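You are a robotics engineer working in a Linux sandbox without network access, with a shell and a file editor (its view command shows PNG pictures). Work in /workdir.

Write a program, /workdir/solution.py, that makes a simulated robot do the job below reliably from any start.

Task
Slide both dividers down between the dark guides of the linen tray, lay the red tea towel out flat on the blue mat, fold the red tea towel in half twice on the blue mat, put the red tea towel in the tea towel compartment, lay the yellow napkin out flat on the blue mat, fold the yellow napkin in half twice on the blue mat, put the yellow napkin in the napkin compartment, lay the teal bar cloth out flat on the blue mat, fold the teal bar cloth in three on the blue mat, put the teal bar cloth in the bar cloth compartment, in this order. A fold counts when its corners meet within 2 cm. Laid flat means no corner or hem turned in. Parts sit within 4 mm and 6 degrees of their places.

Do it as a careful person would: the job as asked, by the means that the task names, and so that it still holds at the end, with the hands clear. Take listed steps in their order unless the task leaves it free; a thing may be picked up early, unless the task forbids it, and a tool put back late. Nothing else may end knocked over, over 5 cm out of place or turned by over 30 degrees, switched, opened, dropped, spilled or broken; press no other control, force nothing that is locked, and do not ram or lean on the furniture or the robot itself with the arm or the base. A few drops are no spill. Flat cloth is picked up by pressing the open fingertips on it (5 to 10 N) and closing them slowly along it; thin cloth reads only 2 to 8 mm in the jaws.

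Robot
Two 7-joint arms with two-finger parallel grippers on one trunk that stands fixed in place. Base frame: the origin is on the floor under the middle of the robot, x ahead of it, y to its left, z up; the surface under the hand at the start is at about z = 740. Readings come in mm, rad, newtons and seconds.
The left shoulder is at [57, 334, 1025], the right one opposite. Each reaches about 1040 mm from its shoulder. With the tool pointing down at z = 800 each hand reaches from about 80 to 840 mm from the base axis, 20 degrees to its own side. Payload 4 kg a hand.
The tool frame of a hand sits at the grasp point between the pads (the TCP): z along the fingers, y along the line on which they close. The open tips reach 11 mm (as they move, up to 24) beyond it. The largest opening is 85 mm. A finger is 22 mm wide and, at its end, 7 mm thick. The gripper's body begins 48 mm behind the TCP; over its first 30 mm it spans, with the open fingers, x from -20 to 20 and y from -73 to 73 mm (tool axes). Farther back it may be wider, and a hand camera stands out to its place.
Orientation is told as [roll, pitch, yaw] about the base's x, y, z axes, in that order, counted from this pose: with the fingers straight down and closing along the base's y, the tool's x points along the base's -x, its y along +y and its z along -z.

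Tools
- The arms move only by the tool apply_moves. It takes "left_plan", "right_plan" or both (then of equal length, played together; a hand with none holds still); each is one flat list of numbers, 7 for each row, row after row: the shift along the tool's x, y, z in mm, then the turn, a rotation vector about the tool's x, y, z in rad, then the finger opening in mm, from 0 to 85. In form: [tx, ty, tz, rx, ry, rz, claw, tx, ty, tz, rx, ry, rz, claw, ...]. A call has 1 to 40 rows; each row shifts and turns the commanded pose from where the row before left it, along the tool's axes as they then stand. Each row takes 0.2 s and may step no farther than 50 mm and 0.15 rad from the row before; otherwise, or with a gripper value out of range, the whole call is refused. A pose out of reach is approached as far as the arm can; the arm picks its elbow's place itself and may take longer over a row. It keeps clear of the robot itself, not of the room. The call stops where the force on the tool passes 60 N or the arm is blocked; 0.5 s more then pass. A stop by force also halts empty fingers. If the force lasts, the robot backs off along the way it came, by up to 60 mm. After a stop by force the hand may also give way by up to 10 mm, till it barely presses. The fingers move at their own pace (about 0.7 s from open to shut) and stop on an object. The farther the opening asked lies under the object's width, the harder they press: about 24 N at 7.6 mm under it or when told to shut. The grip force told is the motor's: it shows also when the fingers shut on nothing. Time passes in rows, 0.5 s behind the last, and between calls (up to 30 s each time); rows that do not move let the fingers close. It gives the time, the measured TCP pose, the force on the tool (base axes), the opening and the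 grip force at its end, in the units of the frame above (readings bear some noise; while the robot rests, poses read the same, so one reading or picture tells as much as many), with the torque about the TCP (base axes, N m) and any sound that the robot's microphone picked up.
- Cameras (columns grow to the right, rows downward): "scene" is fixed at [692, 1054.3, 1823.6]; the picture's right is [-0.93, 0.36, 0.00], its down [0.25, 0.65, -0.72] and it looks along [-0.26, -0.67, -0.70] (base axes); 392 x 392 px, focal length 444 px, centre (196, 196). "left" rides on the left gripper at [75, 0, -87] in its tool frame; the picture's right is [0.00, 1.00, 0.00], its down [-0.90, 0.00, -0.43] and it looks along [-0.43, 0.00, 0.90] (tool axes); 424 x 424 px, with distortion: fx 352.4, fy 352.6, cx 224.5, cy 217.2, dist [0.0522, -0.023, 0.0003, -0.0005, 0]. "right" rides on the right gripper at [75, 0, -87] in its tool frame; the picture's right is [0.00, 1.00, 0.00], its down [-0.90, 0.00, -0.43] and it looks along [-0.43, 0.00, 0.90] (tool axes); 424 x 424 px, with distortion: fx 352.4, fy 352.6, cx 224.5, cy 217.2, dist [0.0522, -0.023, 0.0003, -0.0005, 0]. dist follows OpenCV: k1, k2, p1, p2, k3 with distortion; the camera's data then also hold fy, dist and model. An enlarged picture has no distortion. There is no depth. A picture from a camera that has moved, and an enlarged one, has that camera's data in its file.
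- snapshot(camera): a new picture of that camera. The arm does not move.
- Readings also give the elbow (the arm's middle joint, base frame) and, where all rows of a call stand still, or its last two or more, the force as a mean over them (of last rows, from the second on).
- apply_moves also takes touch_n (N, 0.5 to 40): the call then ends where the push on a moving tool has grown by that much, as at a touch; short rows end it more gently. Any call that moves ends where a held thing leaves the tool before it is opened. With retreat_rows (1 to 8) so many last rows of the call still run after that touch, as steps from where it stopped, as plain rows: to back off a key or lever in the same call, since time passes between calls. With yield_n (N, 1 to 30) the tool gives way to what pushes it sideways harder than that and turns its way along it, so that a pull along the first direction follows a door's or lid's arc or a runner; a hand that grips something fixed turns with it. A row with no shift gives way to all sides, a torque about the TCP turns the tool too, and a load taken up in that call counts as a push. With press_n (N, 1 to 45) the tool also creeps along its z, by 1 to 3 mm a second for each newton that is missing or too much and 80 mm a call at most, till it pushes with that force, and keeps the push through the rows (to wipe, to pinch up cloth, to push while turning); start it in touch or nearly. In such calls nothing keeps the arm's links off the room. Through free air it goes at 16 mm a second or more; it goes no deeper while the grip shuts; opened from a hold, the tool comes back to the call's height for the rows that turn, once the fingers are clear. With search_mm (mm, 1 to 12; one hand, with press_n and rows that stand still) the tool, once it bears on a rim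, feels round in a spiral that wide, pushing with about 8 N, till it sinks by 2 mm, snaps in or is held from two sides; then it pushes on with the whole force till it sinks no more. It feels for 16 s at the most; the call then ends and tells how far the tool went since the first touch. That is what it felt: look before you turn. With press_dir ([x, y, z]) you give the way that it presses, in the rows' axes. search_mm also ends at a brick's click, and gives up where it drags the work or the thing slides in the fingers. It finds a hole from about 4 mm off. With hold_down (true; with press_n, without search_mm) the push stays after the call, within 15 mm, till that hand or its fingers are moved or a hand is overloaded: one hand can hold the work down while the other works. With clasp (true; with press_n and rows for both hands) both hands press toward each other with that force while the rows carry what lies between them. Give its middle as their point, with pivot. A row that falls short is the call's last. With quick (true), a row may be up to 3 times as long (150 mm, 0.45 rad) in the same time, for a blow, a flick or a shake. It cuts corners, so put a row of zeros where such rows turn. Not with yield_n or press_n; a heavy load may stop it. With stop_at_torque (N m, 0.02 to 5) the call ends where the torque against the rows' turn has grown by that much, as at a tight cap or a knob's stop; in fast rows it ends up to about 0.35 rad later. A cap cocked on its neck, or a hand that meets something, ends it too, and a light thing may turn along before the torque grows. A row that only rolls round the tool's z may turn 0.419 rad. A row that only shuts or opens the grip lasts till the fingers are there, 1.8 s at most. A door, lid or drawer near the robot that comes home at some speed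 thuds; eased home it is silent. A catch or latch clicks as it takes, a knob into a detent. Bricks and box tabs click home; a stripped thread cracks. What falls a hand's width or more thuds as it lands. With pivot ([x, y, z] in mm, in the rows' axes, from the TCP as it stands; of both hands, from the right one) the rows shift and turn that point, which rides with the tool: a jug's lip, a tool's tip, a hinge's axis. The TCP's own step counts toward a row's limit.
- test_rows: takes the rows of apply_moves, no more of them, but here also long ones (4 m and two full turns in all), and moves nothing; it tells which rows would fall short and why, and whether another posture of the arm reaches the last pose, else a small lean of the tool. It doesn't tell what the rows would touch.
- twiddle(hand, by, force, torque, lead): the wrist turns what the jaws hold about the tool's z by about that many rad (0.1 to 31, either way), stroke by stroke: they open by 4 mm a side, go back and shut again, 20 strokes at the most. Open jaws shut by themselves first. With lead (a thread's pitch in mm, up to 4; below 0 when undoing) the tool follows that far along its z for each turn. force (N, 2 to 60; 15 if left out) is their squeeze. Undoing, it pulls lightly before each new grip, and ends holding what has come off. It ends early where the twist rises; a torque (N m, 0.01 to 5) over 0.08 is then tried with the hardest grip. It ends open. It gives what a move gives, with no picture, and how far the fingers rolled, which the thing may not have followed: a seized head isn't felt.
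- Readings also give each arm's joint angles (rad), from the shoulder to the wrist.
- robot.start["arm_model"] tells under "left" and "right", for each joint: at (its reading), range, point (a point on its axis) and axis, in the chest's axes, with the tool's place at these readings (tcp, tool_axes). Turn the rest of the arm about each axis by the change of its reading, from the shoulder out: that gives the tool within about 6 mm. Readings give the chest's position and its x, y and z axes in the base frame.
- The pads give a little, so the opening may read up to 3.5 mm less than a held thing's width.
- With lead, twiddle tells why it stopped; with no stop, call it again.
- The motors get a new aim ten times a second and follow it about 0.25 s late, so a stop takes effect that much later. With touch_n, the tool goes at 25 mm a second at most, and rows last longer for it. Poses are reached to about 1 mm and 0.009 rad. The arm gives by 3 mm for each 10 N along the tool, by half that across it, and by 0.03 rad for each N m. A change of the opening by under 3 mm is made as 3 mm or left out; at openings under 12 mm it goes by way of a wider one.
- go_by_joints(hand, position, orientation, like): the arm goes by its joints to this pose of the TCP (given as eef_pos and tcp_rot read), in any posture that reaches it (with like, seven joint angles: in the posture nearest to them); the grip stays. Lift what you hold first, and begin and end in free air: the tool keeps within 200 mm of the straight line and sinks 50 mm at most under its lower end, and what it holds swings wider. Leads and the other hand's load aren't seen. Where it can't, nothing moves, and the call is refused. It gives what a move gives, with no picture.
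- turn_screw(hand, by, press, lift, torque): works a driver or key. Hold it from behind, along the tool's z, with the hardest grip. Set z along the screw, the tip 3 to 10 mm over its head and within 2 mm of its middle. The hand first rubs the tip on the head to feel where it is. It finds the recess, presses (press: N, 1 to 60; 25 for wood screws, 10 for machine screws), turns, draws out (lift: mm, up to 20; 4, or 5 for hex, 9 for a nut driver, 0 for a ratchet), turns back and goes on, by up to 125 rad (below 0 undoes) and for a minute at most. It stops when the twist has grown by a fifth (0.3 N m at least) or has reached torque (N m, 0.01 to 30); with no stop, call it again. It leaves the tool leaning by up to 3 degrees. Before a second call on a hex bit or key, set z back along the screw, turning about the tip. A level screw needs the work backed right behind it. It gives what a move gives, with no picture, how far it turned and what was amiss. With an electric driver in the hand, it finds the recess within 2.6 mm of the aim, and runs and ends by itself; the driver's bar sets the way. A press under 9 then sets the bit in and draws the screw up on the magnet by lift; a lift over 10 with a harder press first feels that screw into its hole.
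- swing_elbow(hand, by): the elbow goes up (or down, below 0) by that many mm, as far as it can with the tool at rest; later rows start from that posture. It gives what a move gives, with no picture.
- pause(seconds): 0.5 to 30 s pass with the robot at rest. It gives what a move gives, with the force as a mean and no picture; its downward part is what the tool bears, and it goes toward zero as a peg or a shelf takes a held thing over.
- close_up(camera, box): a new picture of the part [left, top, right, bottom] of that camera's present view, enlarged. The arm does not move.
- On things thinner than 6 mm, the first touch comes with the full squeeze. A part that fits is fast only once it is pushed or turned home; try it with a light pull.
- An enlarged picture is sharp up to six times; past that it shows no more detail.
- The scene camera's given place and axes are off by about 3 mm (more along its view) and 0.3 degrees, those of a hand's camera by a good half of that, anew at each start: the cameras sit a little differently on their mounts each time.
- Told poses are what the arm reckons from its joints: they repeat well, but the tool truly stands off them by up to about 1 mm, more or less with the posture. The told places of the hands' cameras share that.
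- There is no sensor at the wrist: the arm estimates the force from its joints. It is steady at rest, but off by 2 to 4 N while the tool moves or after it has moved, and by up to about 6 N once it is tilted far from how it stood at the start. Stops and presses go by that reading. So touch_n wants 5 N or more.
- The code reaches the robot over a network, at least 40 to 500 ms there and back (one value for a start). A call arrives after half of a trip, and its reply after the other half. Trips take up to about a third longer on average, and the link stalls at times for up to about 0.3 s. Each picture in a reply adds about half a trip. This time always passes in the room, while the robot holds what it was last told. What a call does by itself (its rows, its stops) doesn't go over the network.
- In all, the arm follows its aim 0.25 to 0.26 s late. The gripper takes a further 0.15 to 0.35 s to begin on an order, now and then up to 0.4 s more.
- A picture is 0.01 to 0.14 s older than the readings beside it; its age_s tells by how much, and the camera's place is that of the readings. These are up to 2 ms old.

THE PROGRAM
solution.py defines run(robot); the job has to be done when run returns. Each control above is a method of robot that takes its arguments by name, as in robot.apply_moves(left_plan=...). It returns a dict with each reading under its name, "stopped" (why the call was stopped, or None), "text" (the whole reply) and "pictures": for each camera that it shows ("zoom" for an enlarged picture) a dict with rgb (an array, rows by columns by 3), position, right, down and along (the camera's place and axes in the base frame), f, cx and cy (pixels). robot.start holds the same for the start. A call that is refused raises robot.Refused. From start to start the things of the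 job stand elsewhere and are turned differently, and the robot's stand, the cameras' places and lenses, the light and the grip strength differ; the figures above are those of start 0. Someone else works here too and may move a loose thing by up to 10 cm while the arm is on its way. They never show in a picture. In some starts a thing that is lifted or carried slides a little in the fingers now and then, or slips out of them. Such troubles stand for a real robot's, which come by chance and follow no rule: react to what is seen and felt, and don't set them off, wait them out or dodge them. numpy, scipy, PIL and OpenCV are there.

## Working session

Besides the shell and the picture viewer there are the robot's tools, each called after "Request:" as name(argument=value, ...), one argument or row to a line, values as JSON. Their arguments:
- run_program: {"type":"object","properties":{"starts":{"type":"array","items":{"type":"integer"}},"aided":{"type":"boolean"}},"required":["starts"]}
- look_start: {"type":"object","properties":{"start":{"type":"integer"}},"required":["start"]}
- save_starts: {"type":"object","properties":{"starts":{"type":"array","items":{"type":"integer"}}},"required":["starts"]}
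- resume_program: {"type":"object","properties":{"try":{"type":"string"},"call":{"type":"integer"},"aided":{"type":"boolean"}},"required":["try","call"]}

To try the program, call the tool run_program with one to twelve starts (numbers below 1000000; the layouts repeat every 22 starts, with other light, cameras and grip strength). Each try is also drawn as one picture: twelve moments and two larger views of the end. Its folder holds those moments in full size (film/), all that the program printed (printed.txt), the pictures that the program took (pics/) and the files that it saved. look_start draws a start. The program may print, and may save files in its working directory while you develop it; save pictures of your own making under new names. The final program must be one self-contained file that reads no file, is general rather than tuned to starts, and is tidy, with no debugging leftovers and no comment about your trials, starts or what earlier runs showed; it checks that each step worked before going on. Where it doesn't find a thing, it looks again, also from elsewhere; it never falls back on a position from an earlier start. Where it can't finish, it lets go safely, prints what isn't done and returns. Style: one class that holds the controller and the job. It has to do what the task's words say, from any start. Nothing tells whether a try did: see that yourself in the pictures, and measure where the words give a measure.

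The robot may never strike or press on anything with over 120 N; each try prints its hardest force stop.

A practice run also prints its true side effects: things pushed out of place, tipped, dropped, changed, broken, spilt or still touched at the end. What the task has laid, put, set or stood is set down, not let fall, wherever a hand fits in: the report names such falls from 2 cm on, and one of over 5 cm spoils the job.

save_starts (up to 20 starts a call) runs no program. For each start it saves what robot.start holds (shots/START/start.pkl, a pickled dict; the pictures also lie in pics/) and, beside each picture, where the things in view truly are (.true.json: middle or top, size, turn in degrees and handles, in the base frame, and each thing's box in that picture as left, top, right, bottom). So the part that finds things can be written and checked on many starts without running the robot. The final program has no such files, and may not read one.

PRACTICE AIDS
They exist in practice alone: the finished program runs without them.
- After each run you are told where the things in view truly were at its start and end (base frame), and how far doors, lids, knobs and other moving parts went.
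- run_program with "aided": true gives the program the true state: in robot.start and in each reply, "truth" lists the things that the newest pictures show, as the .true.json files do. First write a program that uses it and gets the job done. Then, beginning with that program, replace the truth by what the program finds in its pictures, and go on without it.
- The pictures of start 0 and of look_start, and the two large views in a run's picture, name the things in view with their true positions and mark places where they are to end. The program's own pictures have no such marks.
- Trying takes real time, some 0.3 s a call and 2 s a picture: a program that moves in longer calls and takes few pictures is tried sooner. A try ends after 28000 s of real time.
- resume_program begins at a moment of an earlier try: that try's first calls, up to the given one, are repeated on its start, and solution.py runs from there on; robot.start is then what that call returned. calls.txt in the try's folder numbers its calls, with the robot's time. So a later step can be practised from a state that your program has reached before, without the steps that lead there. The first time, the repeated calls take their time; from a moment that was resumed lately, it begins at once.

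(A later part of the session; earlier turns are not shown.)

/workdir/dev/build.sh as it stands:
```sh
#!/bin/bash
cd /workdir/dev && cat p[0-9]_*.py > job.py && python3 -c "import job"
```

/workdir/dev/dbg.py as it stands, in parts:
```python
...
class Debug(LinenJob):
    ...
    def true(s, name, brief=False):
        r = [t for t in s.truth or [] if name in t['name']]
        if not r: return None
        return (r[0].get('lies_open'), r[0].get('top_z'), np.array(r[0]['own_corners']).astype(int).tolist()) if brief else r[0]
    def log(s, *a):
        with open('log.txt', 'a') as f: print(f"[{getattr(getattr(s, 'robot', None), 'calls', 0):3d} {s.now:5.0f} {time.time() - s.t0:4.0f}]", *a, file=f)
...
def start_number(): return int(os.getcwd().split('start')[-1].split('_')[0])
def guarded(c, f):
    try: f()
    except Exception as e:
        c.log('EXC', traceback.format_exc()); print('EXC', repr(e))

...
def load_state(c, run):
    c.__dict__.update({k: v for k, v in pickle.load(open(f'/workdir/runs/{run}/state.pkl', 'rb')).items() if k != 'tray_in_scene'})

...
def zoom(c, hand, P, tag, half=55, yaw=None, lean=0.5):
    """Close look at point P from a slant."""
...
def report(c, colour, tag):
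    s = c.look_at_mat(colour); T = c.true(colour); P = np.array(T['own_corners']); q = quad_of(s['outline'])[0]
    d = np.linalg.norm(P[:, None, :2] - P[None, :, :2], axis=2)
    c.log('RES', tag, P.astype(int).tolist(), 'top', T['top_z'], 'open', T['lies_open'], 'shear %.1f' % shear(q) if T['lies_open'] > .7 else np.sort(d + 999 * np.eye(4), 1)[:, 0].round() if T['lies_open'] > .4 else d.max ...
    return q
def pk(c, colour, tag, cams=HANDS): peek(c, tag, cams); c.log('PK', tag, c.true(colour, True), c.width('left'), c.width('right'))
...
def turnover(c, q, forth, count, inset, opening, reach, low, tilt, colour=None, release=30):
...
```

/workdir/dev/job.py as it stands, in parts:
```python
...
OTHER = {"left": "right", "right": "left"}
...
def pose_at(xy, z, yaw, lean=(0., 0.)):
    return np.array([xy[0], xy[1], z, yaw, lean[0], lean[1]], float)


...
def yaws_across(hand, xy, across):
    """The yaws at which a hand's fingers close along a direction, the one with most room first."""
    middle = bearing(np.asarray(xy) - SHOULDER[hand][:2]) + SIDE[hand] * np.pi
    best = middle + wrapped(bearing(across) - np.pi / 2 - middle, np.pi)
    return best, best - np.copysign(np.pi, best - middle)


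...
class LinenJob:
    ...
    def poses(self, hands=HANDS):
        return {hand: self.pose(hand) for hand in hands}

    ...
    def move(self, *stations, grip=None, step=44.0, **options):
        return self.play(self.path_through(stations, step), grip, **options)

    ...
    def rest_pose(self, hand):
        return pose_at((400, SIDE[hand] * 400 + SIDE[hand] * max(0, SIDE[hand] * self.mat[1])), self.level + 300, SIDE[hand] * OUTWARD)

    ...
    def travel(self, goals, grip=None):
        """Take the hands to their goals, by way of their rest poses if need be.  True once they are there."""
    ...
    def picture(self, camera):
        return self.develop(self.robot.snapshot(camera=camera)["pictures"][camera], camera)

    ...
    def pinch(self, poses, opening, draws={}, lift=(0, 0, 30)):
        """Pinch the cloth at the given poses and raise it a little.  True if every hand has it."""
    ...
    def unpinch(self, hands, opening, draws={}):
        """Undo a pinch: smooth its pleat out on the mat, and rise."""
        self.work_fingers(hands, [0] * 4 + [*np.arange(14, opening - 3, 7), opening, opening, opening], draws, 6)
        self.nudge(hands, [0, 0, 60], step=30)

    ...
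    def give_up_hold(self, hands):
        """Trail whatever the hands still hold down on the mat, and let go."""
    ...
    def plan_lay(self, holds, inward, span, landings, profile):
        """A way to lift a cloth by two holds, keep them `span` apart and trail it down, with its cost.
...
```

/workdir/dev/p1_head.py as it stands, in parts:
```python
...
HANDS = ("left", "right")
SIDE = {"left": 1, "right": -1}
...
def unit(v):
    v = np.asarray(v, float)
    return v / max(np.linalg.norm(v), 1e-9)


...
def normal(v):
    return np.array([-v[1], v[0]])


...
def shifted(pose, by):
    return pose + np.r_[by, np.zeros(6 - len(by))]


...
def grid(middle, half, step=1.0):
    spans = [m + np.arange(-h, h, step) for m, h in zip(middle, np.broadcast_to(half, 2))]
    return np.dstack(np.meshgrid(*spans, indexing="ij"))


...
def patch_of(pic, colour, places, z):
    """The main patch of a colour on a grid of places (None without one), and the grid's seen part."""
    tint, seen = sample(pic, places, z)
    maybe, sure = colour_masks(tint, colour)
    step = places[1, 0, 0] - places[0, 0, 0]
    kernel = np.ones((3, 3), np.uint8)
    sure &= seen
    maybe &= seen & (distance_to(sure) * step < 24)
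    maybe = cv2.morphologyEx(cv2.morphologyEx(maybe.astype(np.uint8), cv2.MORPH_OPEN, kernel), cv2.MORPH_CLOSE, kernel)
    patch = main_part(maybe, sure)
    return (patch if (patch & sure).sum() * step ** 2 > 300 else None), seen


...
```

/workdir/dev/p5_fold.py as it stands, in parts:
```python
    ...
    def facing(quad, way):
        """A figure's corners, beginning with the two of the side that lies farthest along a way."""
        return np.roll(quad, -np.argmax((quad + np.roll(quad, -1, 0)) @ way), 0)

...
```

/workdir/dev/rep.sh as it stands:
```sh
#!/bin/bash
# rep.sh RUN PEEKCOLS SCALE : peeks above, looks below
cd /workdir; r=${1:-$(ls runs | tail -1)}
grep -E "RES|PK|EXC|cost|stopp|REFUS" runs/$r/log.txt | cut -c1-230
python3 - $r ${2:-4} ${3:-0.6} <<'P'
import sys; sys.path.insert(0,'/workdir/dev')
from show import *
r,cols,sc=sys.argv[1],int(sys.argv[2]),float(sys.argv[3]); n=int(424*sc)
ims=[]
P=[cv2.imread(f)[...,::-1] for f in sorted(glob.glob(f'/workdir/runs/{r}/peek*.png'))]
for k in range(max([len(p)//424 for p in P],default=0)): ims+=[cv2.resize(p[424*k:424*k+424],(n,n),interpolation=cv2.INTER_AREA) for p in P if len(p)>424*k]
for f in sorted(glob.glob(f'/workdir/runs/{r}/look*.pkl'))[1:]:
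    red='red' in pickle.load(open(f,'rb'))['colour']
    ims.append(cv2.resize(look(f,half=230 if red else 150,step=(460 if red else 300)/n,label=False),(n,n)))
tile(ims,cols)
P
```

```bash
cd /workdir
cat runs/022_start0/solution.py; for s in 0 1 2 3 4 5 6 7 8 9 10 11; do grep -h "RES" runs/022_start$s/log.txt | grep -v "RES w" | cut -c1-190 | head -3; done 2>/dev/null | head -40
```

```text
import sys; sys.path.insert(0, '/workdir/dev')
from dbg import *
def run(robot):
    n = start_number(); c = Debug(robot)
    colour = ('red', 'yellow')[n % 2]; v = (n // 2) % 6
    c.INSET = (15, 35)[v % 2]
    def rect(t):
        return cv2.boxPoints((tuple(t['centre'][:2]), tuple(t['size'][:2]), t['yaw']))
    def res(tag):
        T = c.true(colour); P = np.array(T['own_corners'])
        d = np.linalg.norm(P[:, None] - P[None], axis=2)
        c.log('RES', tag, P.astype(int).tolist(), 'top', T['top_z'], 'pairs', np.sort(d + 999 * np.eye(4), 1)[:, 0].round() if tag == '1' else d.max().round())
    def look(tag):
        s = c.look_at_mat(colour); res(tag); return quad_of(s['outline'])[0]
    def pk(tag, cams=('right',)): peek(c, tag, cams); c.log('PK', tag, c.true(colour, True), c.width('left'), c.width('right'))
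    plain = lambda hang: [(hang + 45, hang + 35, 0), (hang / 2 + 25, hang / 2 + 15, 0.2), (0, 10, 0.4)]
    deep = lambda hang: [(hang + 70, hang + 35, 0), (hang + 70, hang + 10, 0), (hang + 25, hang - 30, .3), (hang - 35, hang - 30, .5), (0, 14, .7)]
    def halve(q, ways, opening, offset, profile):
        way, cost = min((c.plan_halving(q, t, opening, offset, profile) for t in ways), key=lambda o: o[1])
        c.log('cost', cost, short(way[0]), short(way[-1]))
        c.pinch(way[0], opening); c.log('RES w', c.width('left'), c.width('right'))
        c.move(*way[2:6]); c.move(*way[5:], step=30); c.let_go(HANDS, 24)
    def halve1(q, t, opening, offset):
        h = 'right'; q = c.facing(q, t)
        t = unit(q[0] + q[1] - q[2] - q[3]); D = np.linalg.norm(q[0] + q[1] - q[2] - q[3]) / 4; hang = D - opening / 2 + 4
        spot = q.mean(0) - offset * t; yaw = yaws_across(h, spot, t)[0]
        c.travel({'left': c.rest_pose('left')})
        c.pinch({h: pose_at(spot, c.level, yaw)}, opening); c.log('RES w', c.width(h))
        end = c.mat + t * 70
        P = lambda back, z, tilt=0: {h: pose_at(end - t * back, c.level + z, yaw, tilt * t)}
        c.move({h: pose_at(spot, c.level + 60, yaw)}, P(hang + 70, hang + 35))
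        c.move(*[P(*k) for k in deep(hang)[1:]], step=30)
        c.let_go([h], 24)
    def carry(q, spine, opening, goal, over):
        h = 'right'; q = c.facing(q, spine)
        inward = normal(unit(q[1] - q[0])); D = np.linalg.norm(q[3] + q[2] - q[0] - q[1]) / 2
        spot = (q[0] + q[1]) / 2 + (opening / 2 - 3) * inward; hang = D - opening + 12; floor = 748
        drafts = []
        for yaw, t, more in itertools.product(yaws_across(h, spot, inward), (np.array([1., 0]),), (0, 2 * np.pi, -2 * np.pi)):
            yaw2 = yaw + wrapped(bearing(-t) - bearing(inward)) + more
            wall = goal - t * 87; end = wall + t * (hang + 24)
            st = [(pose_at(spot, c.level, yaw), 20), (pose_at(spot, c.level + 30, yaw), 20), (pose_at(spot + inward * hang * 0.6, c.level + hang + 90, yaw), 1)]
            if over: keys = [(-35, hang + 85), (-35, hang + 10), (45, 75), (hang + 24, 35), (hang + 24, 8)]
            else: keys = [(35, hang + 85), (30, hang + 15), (70, hang - 25), (hang + 24, 35), (hang + 24, 8)]
            st += [(pose_at(wall + t * a, floor + z, yaw2), 1 if z > 50 else 4) for a, z in keys]
            drafts.append(([({h: p}, r) for p, r in st], 0.05 * abs(yaw2 - yaw)))
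        way, cost = best_way(drafts); c.log('cost', cost, short(way[0]), short(way[-1]))
        c.travel({'left': c.rest_pose('left')})
        c.pinch(way[0], opening); c.log('RES w', c.width(h))
        c.move(*way[2:4]); pk('hang'); c.move(*way[4:], step=25); pk('end')
        c.let_go([h], 30)
        c.travel(c.view_poses([h], goal, 30, 200), 85); pk('view'); res('put')
    def go():
        T = {t['name']: t for t in robot.start['truth']}
        c.obstacles = [rect(T[k]) for k in ('divider rest', 'bamboo linen tray') if k in T] + [rect(t) for t in robot.start['truth'] if t['name'] == 'bamboo divider']
        for h in HANDS: c.take_posture(h)
        c.find_mat(); save_state(c)
        q = c.spread(colour); res('flat')
        X, Y = np.array([1., 0]), np.array([0, 1.])
        halve(q, (Y, -Y), 56, 0, plain); q = look('1')
        if v // 2 == 2: halve1(q, -X, 72, 0)
        else: halve(q, (-X,), 70, 2, (plain, deep)[v // 2])
        q = look('2')
        goal = c.mat + [85 + (151, -30)[n % 2], -420]
        carry(q, -X, 48, goal, v % 2 == (v // 2) % 2)
    guarded(c, go)
[ 74   162  372] RES flat [[319, 205, 743], [588, 217, 743], [622, -192, 748], [349, -205, 743]] top 753.0 pairs 499.0
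[ 86   186  417] RES 1 [[277, -73, 749], [550, -84, 751], [567, -83, 750], [293, -80, 745]] top 753.0 pairs [18. 17. 17. 18.]
[ 98   215  487] RES 2 [[475, -92, 743], [464, -96, 754], [468, -100, 761], [431, -95, 751]] top 771.0 pairs 45.0
[ 72   195  424] RES flat [[350, -134, 755], [342, 138, 743], [605, 149, 743], [619, -119, 743]] top 755.0 pairs 381.0
[ 84   220  475] RES 1 [[339, -41, 756], [338, -38, 754], [607, -51, 751], [606, -45, 749]] top 756.0 pairs [4. 4. 6. 6.]
[ 96   242  510] RES 2 [[346, -41, 755], [345, -39, 753], [600, -52, 751], [599, -45, 749]] top 760.0 pairs 255.0
[180   473  995] RES flat [[567, -146, 752], [565, 115, 743], [292, 105, 750], [328, -153, 753]] top 755.0 pairs 372.0
[192   500 1045] RES 1 [[568, -42, 750], [558, -29, 747], [284, -29, 743], [314, -55, 749]] top 765.0 pairs [17. 17. 40. 40.]
[204   531 1135] RES 2 [[458, -65, 749], [465, -29, 744], [468, -35, 743], [378, -42, 742]] top 767.0 pairs 90.0
[112   324  764] RES flat [[571, -311, 744], [298, -307, 744], [300, 94, 748], [560, 98, 744]] top 757.0 pairs 487.0
[124   354  823] RES 1 [[556, 87, 745], [282, 65, 754], [291, 73, 767], [558, 84, 750]] top 768.0 pairs [ 6. 18. 18.  6.]
[136   398  939] RES 2 [[462, 103, 755], [467, 95, 743], [445, 107, 744], [459, 102, 761]] top 765.0 pairs 25.0
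[217   524 1044] RES flat [[293, 110, 743], [305, -151, 743], [563, -151, 759], [554, 112, 743]] top 759.0 pairs 376.0
[229   548 1096] RES 1 [[275, -36, 757], [295, -39, 748], [555, -41, 755], [546, -56, 750]] top 766.0 pairs [22. 22. 18. 18.]
[241   576 1165] RES 2 [[457, -142, 756], [450, -129, 754], [473, -144, 761], [553, -115, 749]] top 771.0 pairs 104.0
[ 62   146  318] RES flat [[561, 406, 744], [289, 412, 749], [282, 0, 743], [552, 4, 757]] top 757.0 pairs 493.0
[ 74   177  383] RES 1 [[572, 48, 751], [297, 40, 746], [289, 44, 744], [559, 54, 760]] top 765.0 pairs [17.  9.  9. 17.]
[ 86   208  473] RES 2 [[503, 6, 750], [485, -3, 744], [472, -6, 743], [484, 5, 762]] top 769.0 pairs 34.0
[ 83   198  436] RES flat [[607, 143, 748], [345, 134, 744], [346, -136, 743], [605, -122, 743]] top 756.0 pairs 382.0
[ 95   224  497] RES 1 [[610, -34, 748], [340, -39, 751], [329, -42, 745], [595, -44, 745]] top 763.0 pairs [18. 13. 13. 18.]
[107   249  535] RES 2 [[609, -34, 748], [343, -35, 749], [330, -41, 745], [593, -44, 745]] top 760.0 pairs 279.0
[ 47   110  203] RES flat [[318, 161, 744], [576, 169, 747], [592, -243, 743], [318, -236, 743]] top 754.0 pairs 488.0
[ 59   135  276] RES 1 [[287, 79, 756], [554, 74, 743], [564, 44, 743], [297, 58, 753]] top 763.0 pairs [23. 32. 32. 23.]
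[ 72   170  371] RES 2 [[429, -29, 743], [470, 53, 744], [487, 24, 743], [456, 8, 747]] top 784.0 pairs 92.0
[182   433  861] RES flat [[293, 145, 743], [558, 141, 743], [560, -132, 743], [310, -123, 763]] top 763.0 pairs 385.0
[194   456  911] RES 1 [[290, 26, 743], [560, 41, 746], [564, 40, 747], [314, 12, 742]] top 766.0 pairs [28.  4.  4. 28.]
[207   491  993] RES 2 [[470, 78, 752], [471, 74, 760], [478, 74, 763], [466, 59, 754]] top 769.0 pairs 21.0
[150   386  798] RES flat [[341, 66, 749], [605, 58, 743], [592, -354, 744], [328, -328, 748]] top 759.0 pairs 489.0
[162   416  858] RES 1 [[331, 31, 751], [602, 30, 743], [613, 18, 743], [338, 20, 744]] top 762.0 pairs [15. 16. 16. 15.]
[175   450  927] RES 2 [[469, -52, 743], [525, -42, 748], [513, -31, 743], [526, -55, 746]] top 768.0 pairs 57.0
[173   428  844] RES flat [[567, 119, 743], [307, 115, 746], [320, -154, 756], [576, -124, 761]] top 761.0 pairs 368.0
[185   454  894] RES 1 [[556, 43, 743], [291, 46, 753], [285, 36, 743], [555, 35, 743]] top 763.0 pairs [ 8. 15. 15.  8.]
[198   490  974] RES 2 [[474, 71, 743], [477, 51, 746], [493, 44, 748], [479, 63, 743]] top 770.0 pairs 33.0
```

```bash
cd /workdir/dev; python3 - <<'P'
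s=open('p1_head.py').read()
s=s.replace("    step = places[1, 0, 0] - places[0, 0, 0]\n    kernel","    step = np.linalg.norm(places[1, 0] - places[0, 0])\n    kernel")
open('p1_head.py','w').write(s)
s=open('p5_fold.py').read()
s+='''
    def plan_fold(self, quad, hem, trails, opening, inset=15):
        """A way to lift a cloth by the hem that faces `hem`, trail its far half down and bring that hem back over it."""
        quad = self.facing(quad, hem)
        along = unit(quad[1] - quad[0])
        inward = normal(along)
        width, depth = np.linalg.norm(quad[1] - quad[0]), inward @ (quad[2] + quad[3] - quad[0] - quad[1]) / 2
        spots = quad[:2] + [inset * along, -inset * along] + (opening / 2 - 2) * inward
        hang, top = depth - opening + 4, depth / 2 - opening + 4
        profile = [(-20, hang + 25, 0), (depth / 2 - 5, top + 8, 0), (0.62 * top + opening, 0.8 * top + 5, -0.15),
                   (0.2 * top + opening, 0.36 * top + 8, 0), (opening - 4, 9, 0)]
        landings = [landing for landing in self.landings(width, depth / 2 + 40, True) if max(landing[0] @ trail for trail in trails) > 0.7]
        return self.plan_lay([(spot, inward) for spot in spots], inward, width - 2 * inset - 1, landings, profile)

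    def corner_near(self, pic, colour, guess, ahead, out):
        """Where the cloth's corner lies that points along two directions, sought near a guess; None if it is not seen."""
        places = guess + grid((0, 0), 55) @ np.array([ahead, out])
        patch, seen = patch_of(pic, colour, places, self.level + 2)
        if patch is None:
            return None
        ends = []
        for mask, clear in ((patch, seen), (patch.T, seen.T)):
            last = len(mask) - 1 - mask[::-1].argmax(0)
            good = mask.any(0) & (last < len(mask) - 3) & clear[np.minimum(last + 3, len(mask) - 1), np.arange(len(last))]
            if good.sum() < 12:
                return None
            ends.append(int(np.median(last[good])))
        return places[tuple(ends)]

    def fold_in_half(self, colour, way, opening, inset=15):
        if not (self.pinch(way[0], opening) and self.move(*way[2:6]) and self.move(*way[5:8], step=32)):
            self.give_up_hold(HANDS)
            return False
        line = way[-1]["left"][:2] - way[-1]["right"][:2]
        trail = unit(way[-1]["left"][:2] - way[6]["left"][:2])
        pics = [self.picture(hand) for hand in HANDS]
        shifts = []
        for hand in HANDS:
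            out = SIDE[hand] * unit(line)
            guess = way[-1][hand][:2] + inset * out + (opening - 4) * trail
            seen = [corner for corner in (self.corner_near(pic, colour, guess, trail, out) for pic in pics) if corner is not None]
            shifts.append(seen[SIDE[hand] < 0 and len(seen) > 1] - guess if seen else None)
        self.log("RES shifts", shifts, self.true(colour, True))
        known = [shift for shift in shifts if shift is not None] or [np.zeros(2)]
        across = unit(line) * (np.mean(known, 0) @ unit(line))
        shifts = {hand: across + trail * (shift @ trail) for hand, shift in zip(HANDS, (known[0], known[-1]))}
        if not self.move(*[{hand: shifted(pose, shifts[hand]) for hand, pose in poses.items()} for poses in way[8:]], step=25):
            self.give_up_hold(HANDS)
            return False
        self.hook("end")
        self.unpinch(HANDS, opening + 6, {hand: -trail for hand in HANDS})
        return True
'''
open('p5_fold.py','w').write(s)
P
./build.sh; cat > /workdir/solution.py <<'P'
import sys; sys.path.insert(0, '/workdir/dev')
from dbg import *
def run(robot):
    n = start_number(); c = Debug(robot)
    colour = ('red', 'yellow')[n % 2]
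    def go():
        load_state(c, f'022_start{n}'); c.hook = lambda tag: pk(c, colour, tag, ['right'])
        c.log('RES t', time.time() % 1000)
        q = report(c, colour, 'flat')
        way, cost = c.plan_fold(q, -Y, (Y, -Y), 30); c.log('cost', cost)
        c.fold_in_half(colour, way, 30)
        q = report(c, colour, '1')
        way, cost = min((c.plan_fold(q, h, (X, -X), 46) for h in (X, -X)), key=lambda o: o[1]); c.log('cost', cost)
        c.fold_in_half(colour, way, 46)
        q = report(c, colour, '2')
        c.log('RES t', time.time() % 1000)
    guarded(c, go)
P
grep -B3 -A12 "lay_by_two" /workdir/runs/022_start8/log.txt | cut -c1-200 | head -40
```

```text
[ 33    68  101]     . apply 13  l[ 442   90 1096] w84.8 F[-0.9 -1.2 -0.1] r[ 442 -169 1095] w85.1 F[ 0.9 -1.1  0.4]
[ 35    68  103]   T (0.58, 772.0, [[336, 124, 743], [569, 187, 747], [457, -55, 744], [447, -268, 743]])
[ 35    68  103]   Q [[336, 111], [453, -313], [489, -189], [626, 194]] sides [301. 440. 128. 406.] misfit 20.3 blunt [ 5.6 47.7  1.4 53.8] [None, np.float64(-0.5), np.float64(17.0), np.float64(6.5), 
[ 35    68  104] > lay_by_two {left: [359.29 107.18 742.     0.28  -0.07  -0.02], right: [535.37 157.81 742.    -2.86   0.02   0.  ]} 30 None
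[ 35    68  104] > pinch {left: [359.29 107.18 742.     0.28  -0.07  -0.02], right: [535.37 157.81 742.    -2.86   0.02   0.  ]} 30
[ 36    77  111]     . apply 37  l[357 106 831] w29.7 F[-1.5 -0.5 -0.3] r[536 157 831] w30.4 F[ 0.5 -2.  -1.1]
[ 37    78  113]     . apply 1  l[357 107 798] w29.7 F[ 0.3 -0.3 -0.1] r[536 159 798] w30.4 F[ 1.3 -2.8  0.1]
[ 38    80  115]     . apply 6 {'touch_n': 7} l[358 107 774] w29.7 F[ 0.2 -0.2  0. ] r[536 158 772] w30.4 F[ 0.2 -2.4 -1. ]
[ 39    88  144]     . apply 8 {'press_n': 10} l[359 106 768] w1.7 F[ 1.5 -1.5 10.2] r[536 159 767] w6.3 F[ 2.  -0.9  9.1]
[ 40    90  151]     . apply 1  l[358 107 794] w1.7 F[ 0.2 -1.  -1.2] r[536 158 788] w2.0 F[ 1.6  0.1 -0.9]
[ 40    90  151] < pinch True
[ 41    94  172]     . apply 17  l[ 344 -278 1188] w1.7 F[-0.6 -0.5 -0.3] r[ 533 -286 1190] w2.0 F[-0.4 -0.7 -0.5]
[ 42    98  190]     . apply 19  l[347 148 772] w1.7 F[-1.  -0.8  1.9] r[536 148 772] w2.0 F[ 2.3 -1.2  2.7]
[ 43   100  193]     . apply 1  l[347 148 772] w35.6 F[-1.  -0.6  0.7] r[535 147 772] w36.0 F[ 1.6 -1.8  3.3]
[ 44   101  194]     . apply 2  l[347 148 833] w35.6 F[-0.5 -1.  -0.8] r[534 147 831] w36.0 F[ 0.3 -0.2  0. ]
[ 44   101  194] < lay_by_two True
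[ 44   101  194] > look_at_mat red
[ 45   110  201]     . apply 39  l[ 442   89 1095] w85.1 F[-1.6 -1.1 -0.1] r[ 440 -170 1097] w85.1 F[ 0.2 -1.1  0.5]
[ 47   110  203]   T (0.98, 754.0, [[318, 161, 744], [576, 169, 747], [592, -243, 743], [318, -236, 743]])
[ 47   110  203]   Q [[320, 163], [320, -239], [593, -241], [584, 163]] sides [264. 403. 273. 404.] misfit 7.9 blunt [6.5 5.  2.  7. ] [np.float64(-1.5), np.float64(5.0), np.float64(5.5), np.float64(5
[ 47   110  203] < spread [[ 320.11  163.19]
 [ 320.01 -239.44]
 [ 592.57 -240.67]
 [ 584.49  162.92]]
[ 47   110  203] RES flat [[318, 161, 744], [576, 169, 747], [592, -243, 743], [318, -236, 743]] top 754.0 pairs 488.0
[ 47   110  203] cost 0.15056878305049495 {left: [333.06 -38.16 742.     3.14   0.     0.  ], right: [575.53 -38.84 742.    -3.14   0.     0.  ]} {left: [304.57 -98.79 752.     3.14   0.    -0.4 ], ri
[ 47   110  203] > pinch {left: [333.06 -38.16 742.     3.14   0.     0.  ], right: [575.53 -38.84 742.    -3.14   0.     0.  ]} 56
[ 48   114  206]     . apply 13  l[334 -38 827] w56.4 F[-0.3 -0.4 -0.1] r[575 -38 827] w56.4 F[-0.3 -2.3 -0.5]
```

```bash
cd /workdir; grep -E "^\[ 4[0-7] " runs/022_start9/log.txt | cut -c1-170 | head -20; sed -i 's/c.plan_fold(q, -Y, (Y, -Y), 30)/c.plan_fold(q, {8: Y, 9: X}[n], (Y, -Y), 30)/' solution.py
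```

```text
[ 40    93  136]     . apply 1  l[510  51 792] w2.0 F[ 0.6 -0.2  0.4] r[ 449 -166  794] w1.6 F[-2.4 -0.6 -0.2]
[ 40    93  136] < pinch True
[ 41    96  149]     . apply 11  l[ 252  114 1046] w2.0 F[-0.8 -3.   0.1] r[ 254 -113 1047] w1.6 F[-3.   1.1  1.9]
[ 42    99  162]     . apply 13  l[542 115 773] w2.0 F[ 1.2 -4.4  1.3] r[ 541 -115  772] w1.6 F[-1.1  1.7 -1.1]
[ 43   101  170]     . apply 1  l[543 118 772] w36.0 F[-0.9 -0.8 -1.5] r[ 540 -113  772] w36.4 F[-0.1 -0.3 -0.9]
[ 44   103  173]     . apply 2  l[544 117 832] w36.0 F[ 1.1  0.7 -1.5] r[ 542 -117  831] w36.4 F[-1.4 -2.  -0.4]
[ 44   103  173] < lay_by_two True
[ 44   103  173] > look_at_mat yellow
[ 45   109  178]     . apply 25  l[ 440  140 1096] w84.8 F[-0.6 -0.3 -1.3] r[ 440 -120 1097] w85.2 F[-0.2 -0.7  1.1]
[ 47   109  180]   T (0.95, 761.0, [[301, -157, 743], [300, 116, 743], [564, 122, 743], [567, -142, 756]])
[ 47   109  180]   Q [[294, 116], [301, -157], [570, -143], [565, 121]] sides [271. 274. 269. 264.] misfit 11.0 blunt [6.5 2.7 5.1 4.1] [np.float64(1.5), np.float64(12.5)
[ 47   109  180] > lay_by_two {left: [313.31 102.24 742.     1.58  -0.     0.  ], right: [ 315.05 -140.1   742.     -1.56    0.      0.  ]} 30 None
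[ 47   109  180] > pinch {left: [313.31 102.24 742.     1.58  -0.     0.  ], right: [ 315.05 -140.1   742.     -1.56    0.      0.  ]} 30
```

Request:
resume_program(
  try="022_start8",
  call=47,
  aided=true,
)

```text
start 8: the program ran to its end; ended at 179 s after 35 calls; force stops 0; side effects: none; picture: runs/032_start8/film.png
truly, at the start (base frame, mm): bamboo divider middle [677.0, -122.0, 766.0], turned -85.0 degrees; bamboo divider middle [727.0, -117.0, 766.0], turned -85.0 degrees; red tea towel middle [688.0, 349.0, 758.0], its own corners [[763.0, 408.0, 741.0], [805.0, 365.0, 745.0], [734.0, 302.0, 754.0], [554.0, 365.0, 741.0]], 25% lying open; blue mat top [440.0, -40.0, 742.0], turned -90.0 degrees; tea towel compartment top [676.0, -460.0, 748.0], turned -90.0 degrees; yellow napkin middle [404.0, 351.0, 757.0], its own corners [[381.0, 439.0, 741.0], [351.0, 309.0, 742.0], [431.0, 243.0, 742.0], [447.0, 455.0, 742.0]], 33% lying open; napkin compartment top [495.0, -460.0, 748.0], turned -90.0 degrees; teal bar cloth middle [732.0, 127.0, 763.0], its own corners [[790.0, 148.0, 743.0], [723.0, 70.0, 743.0], [797.0, 123.0, 754.0], [692.0, 239.0, 746.0]], 26% lying open; bar cloth compartment top [344.0, -460.0, 748.0], turned -90.0 degrees; bamboo linen tray middle [525.0, -460.0, 764.0], turned -90.0 degrees
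truly, at the end (base frame, mm): bamboo divider middle [677.0, -122.0, 766.0], turned -85.0 degrees; bamboo divider middle [727.0, -117.0, 766.0], turned -85.0 degrees; red tea towel middle [469.0, -17.0, 749.0], its own corners [[472.0, 65.0, 743.0], [464.0, 78.0, 766.0], [470.0, 74.0, 746.0], [531.0, 84.0, 743.0]], 28% lying open; blue mat top [440.0, -40.0, 742.0], turned -90.0 degrees; tea towel compartment top [676.0, -460.0, 748.0], turned -90.0 degrees; yellow napkin middle [404.0, 351.0, 757.0], its own corners [[381.0, 439.0, 741.0], [351.0, 309.0, 742.0], [430.0, 243.0, 741.0], [446.0, 455.0, 742.0]], 33% lying open; napkin compartment top [495.0, -460.0, 748.0], turned -90.0 degrees; teal bar cloth middle [732.0, 127.0, 763.0], its own corners [[790.0, 148.0, 743.0], [723.0, 70.0, 743.0], [797.0, 123.0, 754.0], [692.0, 239.0, 746.0]], 26% lying open; bar cloth compartment top [344.0, -460.0, 748.0], turned -90.0 degrees; divider rest middle [702.0, -120.0, 750.0], turned -85.0 degrees
```

Request:
resume_program(
  try="022_start9",
  call=47,
  aided=true,
)

```text
start 9: the program ran to its end; ended at 172 s after 35 calls; force stops 0; side effects: none; picture: runs/033_start9/film.png
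truly, at the start (base frame, mm): bamboo divider middle [666.0, -57.0, 766.0], turned -90.0 degrees; bamboo divider middle [716.0, -57.0, 766.0], turned -90.0 degrees; red tea towel middle [699.0, 417.0, 757.0], its own corners [[768.0, 482.0, 741.0], [818.0, 433.0, 756.0], [770.0, 337.0, 741.0], [578.0, 388.0, 747.0]], 23% lying open; blue mat top [440.0, 10.0, 742.0], turned -90.0 degrees; tea towel compartment top [676.0, -410.0, 748.0], turned -90.0 degrees; yellow napkin middle [418.0, 394.0, 755.0], its own corners [[353.0, 459.0, 741.0], [391.0, 345.0, 742.0], [505.0, 291.0, 741.0], [457.0, 522.0, 741.0]], 38% lying open; napkin compartment top [495.0, -410.0, 748.0], turned -90.0 degrees; teal bar cloth middle [738.0, 157.0, 761.0], its own corners [[797.0, 169.0, 753.0], [738.0, 80.0, 747.0], [804.0, 144.0, 747.0], [667.0, 253.0, 744.0]], 26% lying open; bar cloth compartment top [344.0, -410.0, 748.0], turned -90.0 degrees; divider rest middle [691.0, -57.0, 750.0], turned -90.0 degrees; bamboo linen tray middle [525.0, -410.0, 764.0], turned -90.0 degrees
truly, at the end (base frame, mm): bamboo divider middle [666.0, -57.0, 766.0], turned -90.0 degrees; bamboo divider middle [716.0, -57.0, 766.0], turned -90.0 degrees; red tea towel middle [699.0, 417.0, 757.0], its own corners [[768.0, 482.0, 741.0], [818.0, 433.0, 756.0], [770.0, 337.0, 741.0], [578.0, 388.0, 747.0]], 23% lying open; blue mat top [440.0, 10.0, 742.0], turned -90.0 degrees; tea towel compartment top [676.0, -410.0, 748.0], turned -90.0 degrees; yellow napkin middle [428.0, 16.0, 748.0], its own corners [[443.0, 53.0, 744.0], [498.0, 86.0, 743.0], [487.0, 74.0, 743.0], [461.0, 49.0, 779.0]], 28% lying open; napkin compartment top [495.0, -410.0, 748.0], turned -90.0 degrees; teal bar cloth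 middle [738.0, 157.0, 761.0], its own corners [[797.0, 169.0, 753.0], [738.0, 80.0, 747.0], [804.0, 144.0, 747.0], [667.0, 253.0, 744.0]], 26% lying open; bar cloth compartment top [344.0, -410.0, 748.0], turned -90.0 degrees; divider rest middle [691.0, -57.0, 750.0], turned -90.0 degrees
```

```bash
cd /workdir; dev/rep.sh 033_start9 4 0.75; cp dev/v.png dev/v2.png; dev/rep.sh 032_start8 4 0.75; python3 -c "
import cv2,numpy as np
cv2.imwrite('/workdir/dev/v.png',np.vstack([cv2.imread('/workdir/dev/v.png'),cv2.imread('/workdir/dev/v2.png')]))"
```

```text
[  0     0    0] RES t 84.98952436447144
[  3   110    3] RES flat [[301, -157, 743], [300, 116, 743], [564, 122, 743], [567, -142, 756]] top 761.0 open 0.95 shear -1.0
[  3   110    3] cost 0.3051143967997342
[ 12   131   56] RES shifts [array([-10.98,  35.01]), array([-2.98, 28.  ])] (0.53, 846.0, [[549, 63, 743], [282, 104, 743], [289, -32, 834], [532, -34, 846]])
[ 14   134   63] PK end (0.45, 764.0, [[549, 63, 743], [282, 109, 743], [282, 74, 751], [525, 67, 761]]) 2.0 1.6
[ 19   141   78] RES 1 [[551, 68, 743], [286, 111, 743], [284, 77, 745], [528, 76, 759]] top 765.0 open 0.45 [24. 34. 34. 24.]
[ 19   141   79] cost 0.46282456490903995
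[ 28   164  163] RES shifts [array([ 4.02, 24.  ]), array([-2.99, 10.  ])] (0.29, 851.0, [[385, 40, 804], [490, 81, 743], [477, 71, 743], [374, 25, 851]])
[ 30   166  172] PK end (0.27, 781.0, [[446, 55, 743], [495, 81, 743], [482, 71, 743], [448, 41, 781]]) 2.8 2.8
[ 35   172  192] RES 2 [[443, 53, 744], [498, 86, 743], [487, 74, 743], [461, 49, 779]] top 779.0 open 0.28 64.0
[ 35   172  192] RES t 276.7102417945862
[  0     0    0] RES t 833.7899169921875
[  3   111    2] RES flat [[318, 161, 744], [576, 169, 747], [592, -243, 743], [318, -236, 743]] top 754.0 open 0.98 shear 0.7
[  3   111    2] cost 0.1678981970092425
[ 12   138   77] RES shifts [array([16., 23.]), array([ 6., 30.])] (0.51, 899.0, [[288, -40, 888], [549, -25, 876], [572, 93, 743], [302, 100, 743]])
[ 14   141   88] PK end (0.47, 762.0, [[298, 103, 751], [559, 109, 748], [571, 101, 743], [300, 99, 743]]) 2.0 2.0
[ 19   148  105] RES 1 [[294, 128, 745], [560, 138, 749], [572, 125, 743], [300, 132, 743]] top 757.0 open 0.48 [ 7. 18. 18.  7.]
[ 19   148  106] cost 0.004555655188610431
[ 28   171  191] RES shifts [array([-1.,  3.]), array([ 24., -18.])] (0.28, 850.0, [[457, 66, 743], [378, 82, 846], [407, 84, 823], [514, 84, 748]])
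[ 30   173  200] PK end (0.25, 780.0, [[460, 65, 743], [443, 75, 776], [461, 76, 747], [514, 83, 748]]) 2.6 3.3
[ 35   179  222] RES 2 [[472, 65, 743], [464, 78, 766], [470, 74, 746], [531, 84, 743]] top 769.0 open 0.28 67.0
[ 35   179  222] RES t 56.06549048423767
```

View /workdir/dev/v.png

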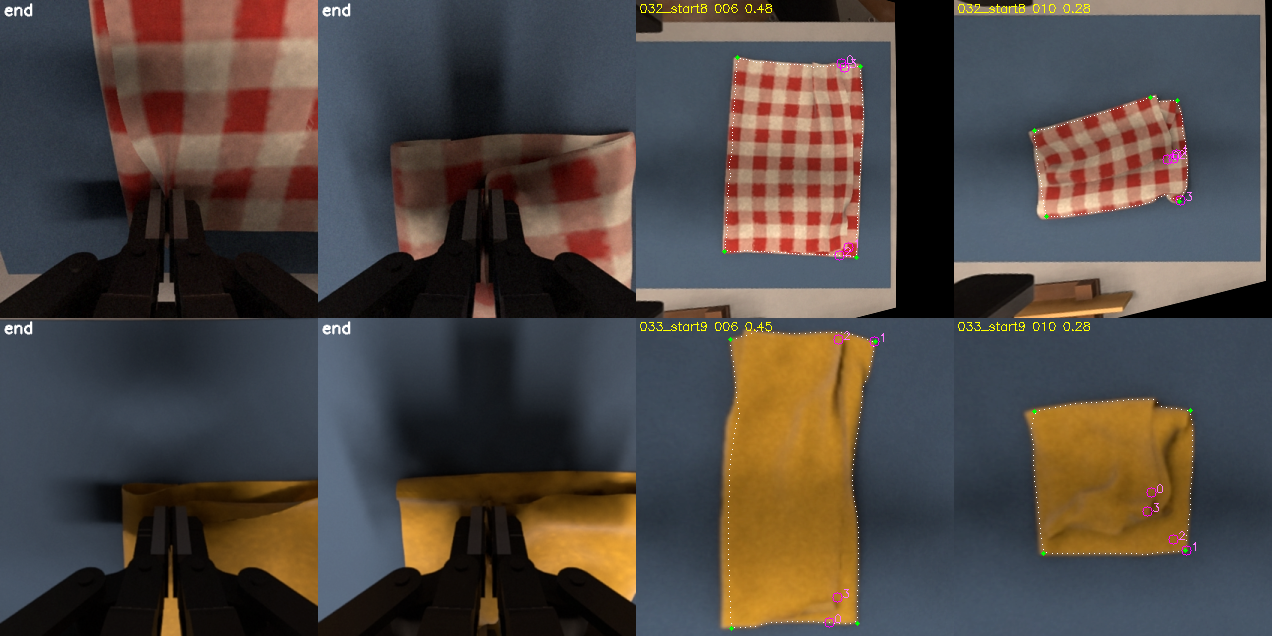

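```bash
cd /workdir
cat >> dev/dbg.py <<'E'
def staple(c, q, edge, opening, off, shift=0, lean=0.0, hand='right'):
    """Pinch across the edge that faces `edge`; the outer finger's face is `off` inside the hem."""
    q = c.facing(q, edge); along = unit(q[1] - q[0]); inward = normal(along)
    spot = (q[0] + q[1]) / 2 + (opening / 2 + off) * inward + shift
    c.travel({OTHER[hand]: c.rest_pose(OTHER[hand])})
    pose = pose_at(spot, c.level, yaws_across(hand, spot, inward)[0], -lean * inward)
    ok = c.pinch({hand: pose}, opening, lift=(0, 0, 4)); c.log('RES w', c.width(hand))
    return pose, inward
E
cat > solution.py <<'P'
import sys; sys.path.insert(0, '/workdir/dev')
from dbg import *
def run(robot):
    n = start_number(); c = Debug(robot)
    colour = ('red', 'yellow')[n % 2]
    def go():
        load_state(c, f'022_start{n}')
        q = report(c, colour, 'flat')
        turnover(c, q, -Y, 2, 35, 30, -26, 14, 0.5)
        q = report(c, colour, '1')
        zoom(c, 'right', c.facing(q, -Y)[0], '1', 70)
        turnover(c, q, X, 2, 30, 48, -32, 18, 0.6, colour)
        q = report(c, colour, '2')
        P = np.array(c.true(colour)['own_corners']).mean(0)
        zoom(c, 'right', P, '2', 70)
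        pose, inward = staple(c, q, X, 56, 4)
        pk(c, colour, 'staple', ['right'])
        c.unpinch(['right'], 60)
        q = report(c, colour, '3')
        zoom(c, 'right', P, '3', 70)
    guarded(c, go)
P
```

```text
(no output)
```

Request:
resume_program(
  try="022_start8",
  call=47,
  aided=true,
)

```text
start 8: the program ran to its end; ended at 194 s after 49 calls; force stops 0; side effects: none; picture: runs/034_start8/film.png
truly, at the start (base frame, mm): bamboo divider middle [677.0, -122.0, 766.0], turned -85.0 degrees; bamboo divider middle [727.0, -117.0, 766.0], turned -85.0 degrees; red tea towel middle [688.0, 349.0, 758.0], its own corners [[763.0, 408.0, 741.0], [805.0, 365.0, 745.0], [734.0, 302.0, 754.0], [554.0, 365.0, 741.0]], 25% lying open; blue mat top [440.0, -40.0, 742.0], turned -90.0 degrees; tea towel compartment top [676.0, -460.0, 748.0], turned -90.0 degrees; yellow napkin middle [404.0, 351.0, 757.0], its own corners [[381.0, 439.0, 741.0], [351.0, 309.0, 742.0], [431.0, 243.0, 742.0], [447.0, 455.0, 742.0]], 33% lying open; napkin compartment top [495.0, -460.0, 748.0], turned -90.0 degrees; teal bar cloth middle [732.0, 127.0, 763.0], its own corners [[790.0, 148.0, 743.0], [723.0, 70.0, 743.0], [797.0, 123.0, 754.0], [692.0, 239.0, 746.0]], 26% lying open; bar cloth compartment top [344.0, -460.0, 748.0], turned -90.0 degrees; bamboo linen tray middle [525.0, -460.0, 764.0], turned -90.0 degrees
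truly, at the end (base frame, mm): bamboo divider middle [677.0, -122.0, 766.0], turned -85.0 degrees; bamboo divider middle [727.0, -117.0, 766.0], turned -85.0 degrees; red tea towel middle [519.0, -148.0, 749.0], its own corners [[592.0, -230.0, 749.0], [566.0, -250.0, 743.0], [581.0, -240.0, 743.0], [540.0, -248.0, 760.0]], 24% lying open; blue mat top [440.0, -40.0, 742.0], turned -90.0 degrees; tea towel compartment top [676.0, -460.0, 748.0], turned -90.0 degrees; yellow napkin middle [404.0, 351.0, 757.0], its own corners [[381.0, 439.0, 741.0], [351.0, 309.0, 742.0], [430.0, 243.0, 741.0], [446.0, 455.0, 742.0]], 33% lying open; napkin compartment top [495.0, -460.0, 748.0], turned -90.0 degrees; teal bar cloth middle [732.0, 127.0, 763.0], its own corners [[790.0, 148.0, 743.0], [723.0, 70.0, 743.0], [797.0, 123.0, 754.0], [692.0, 239.0, 746.0]], 26% lying open; bar cloth compartment top [344.0, -460.0, 748.0], turned -90.0 degrees; bamboo linen tray middle [525.0, -460.0, 764.0], turned -90.0 degrees; divider rest middle [702.0, -120.0, 750.0], turned -85.0 degrees
```

```bash
cd /workdir; dev/rep.sh "" 5 0.7
```

```text
[  3   111    2] RES flat [[318, 161, 744], [576, 169, 747], [592, -243, 743], [318, -236, 743]] top 754.0 open 0.98 shear -0.7
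[  3   111    2] cost 0.17
[  8   123   18] RES w 2.0 2.3
[ 14   133   46] RES 1 [[319, -226, 762], [578, -234, 769], [595, -245, 743], [320, -237, 743]] top 769.0 open 0.49 [11. 20. 20. 11.]
[ 16   136   50] cost 0.53
[ 21   147   81] RES w 4.3 4.0
[ 23   147   83] PK lift (0.41, 788.0, [[359, -224, 775], [578, -234, 769], [597, -243, 743], [362, -238, 770]]) 4.3 4.0
[ 26   150  105] PK end (0.23, 777.0, [[559, -226, 771], [581, -242, 762], [597, -242, 743], [559, -238, 764]]) 4.3 3.6
[ 29   152  114] PK open (0.24, 776.0, [[561, -228, 776], [581, -251, 750], [597, -243, 743], [560, -245, 770]]) 30.4 29.7
[ 33   156  124] RES 2 [[594, -232, 769], [580, -254, 743], [597, -243, 743], [570, -246, 767]] top 771.0 open 0.24 28.0
[ 41   178  176] RES w 5.0
[ 42   178  177] PK staple (0.22, 778.0, [[612, -218, 766], [595, -245, 743], [609, -237, 743], [567, -247, 755]]) 56.4 5.0
[ 47   190  210] RES 3 [[592, -230, 749], [566, -250, 743], [581, -240, 743], [540, -248, 760]] top 776.0 open 0.24 55.0
```

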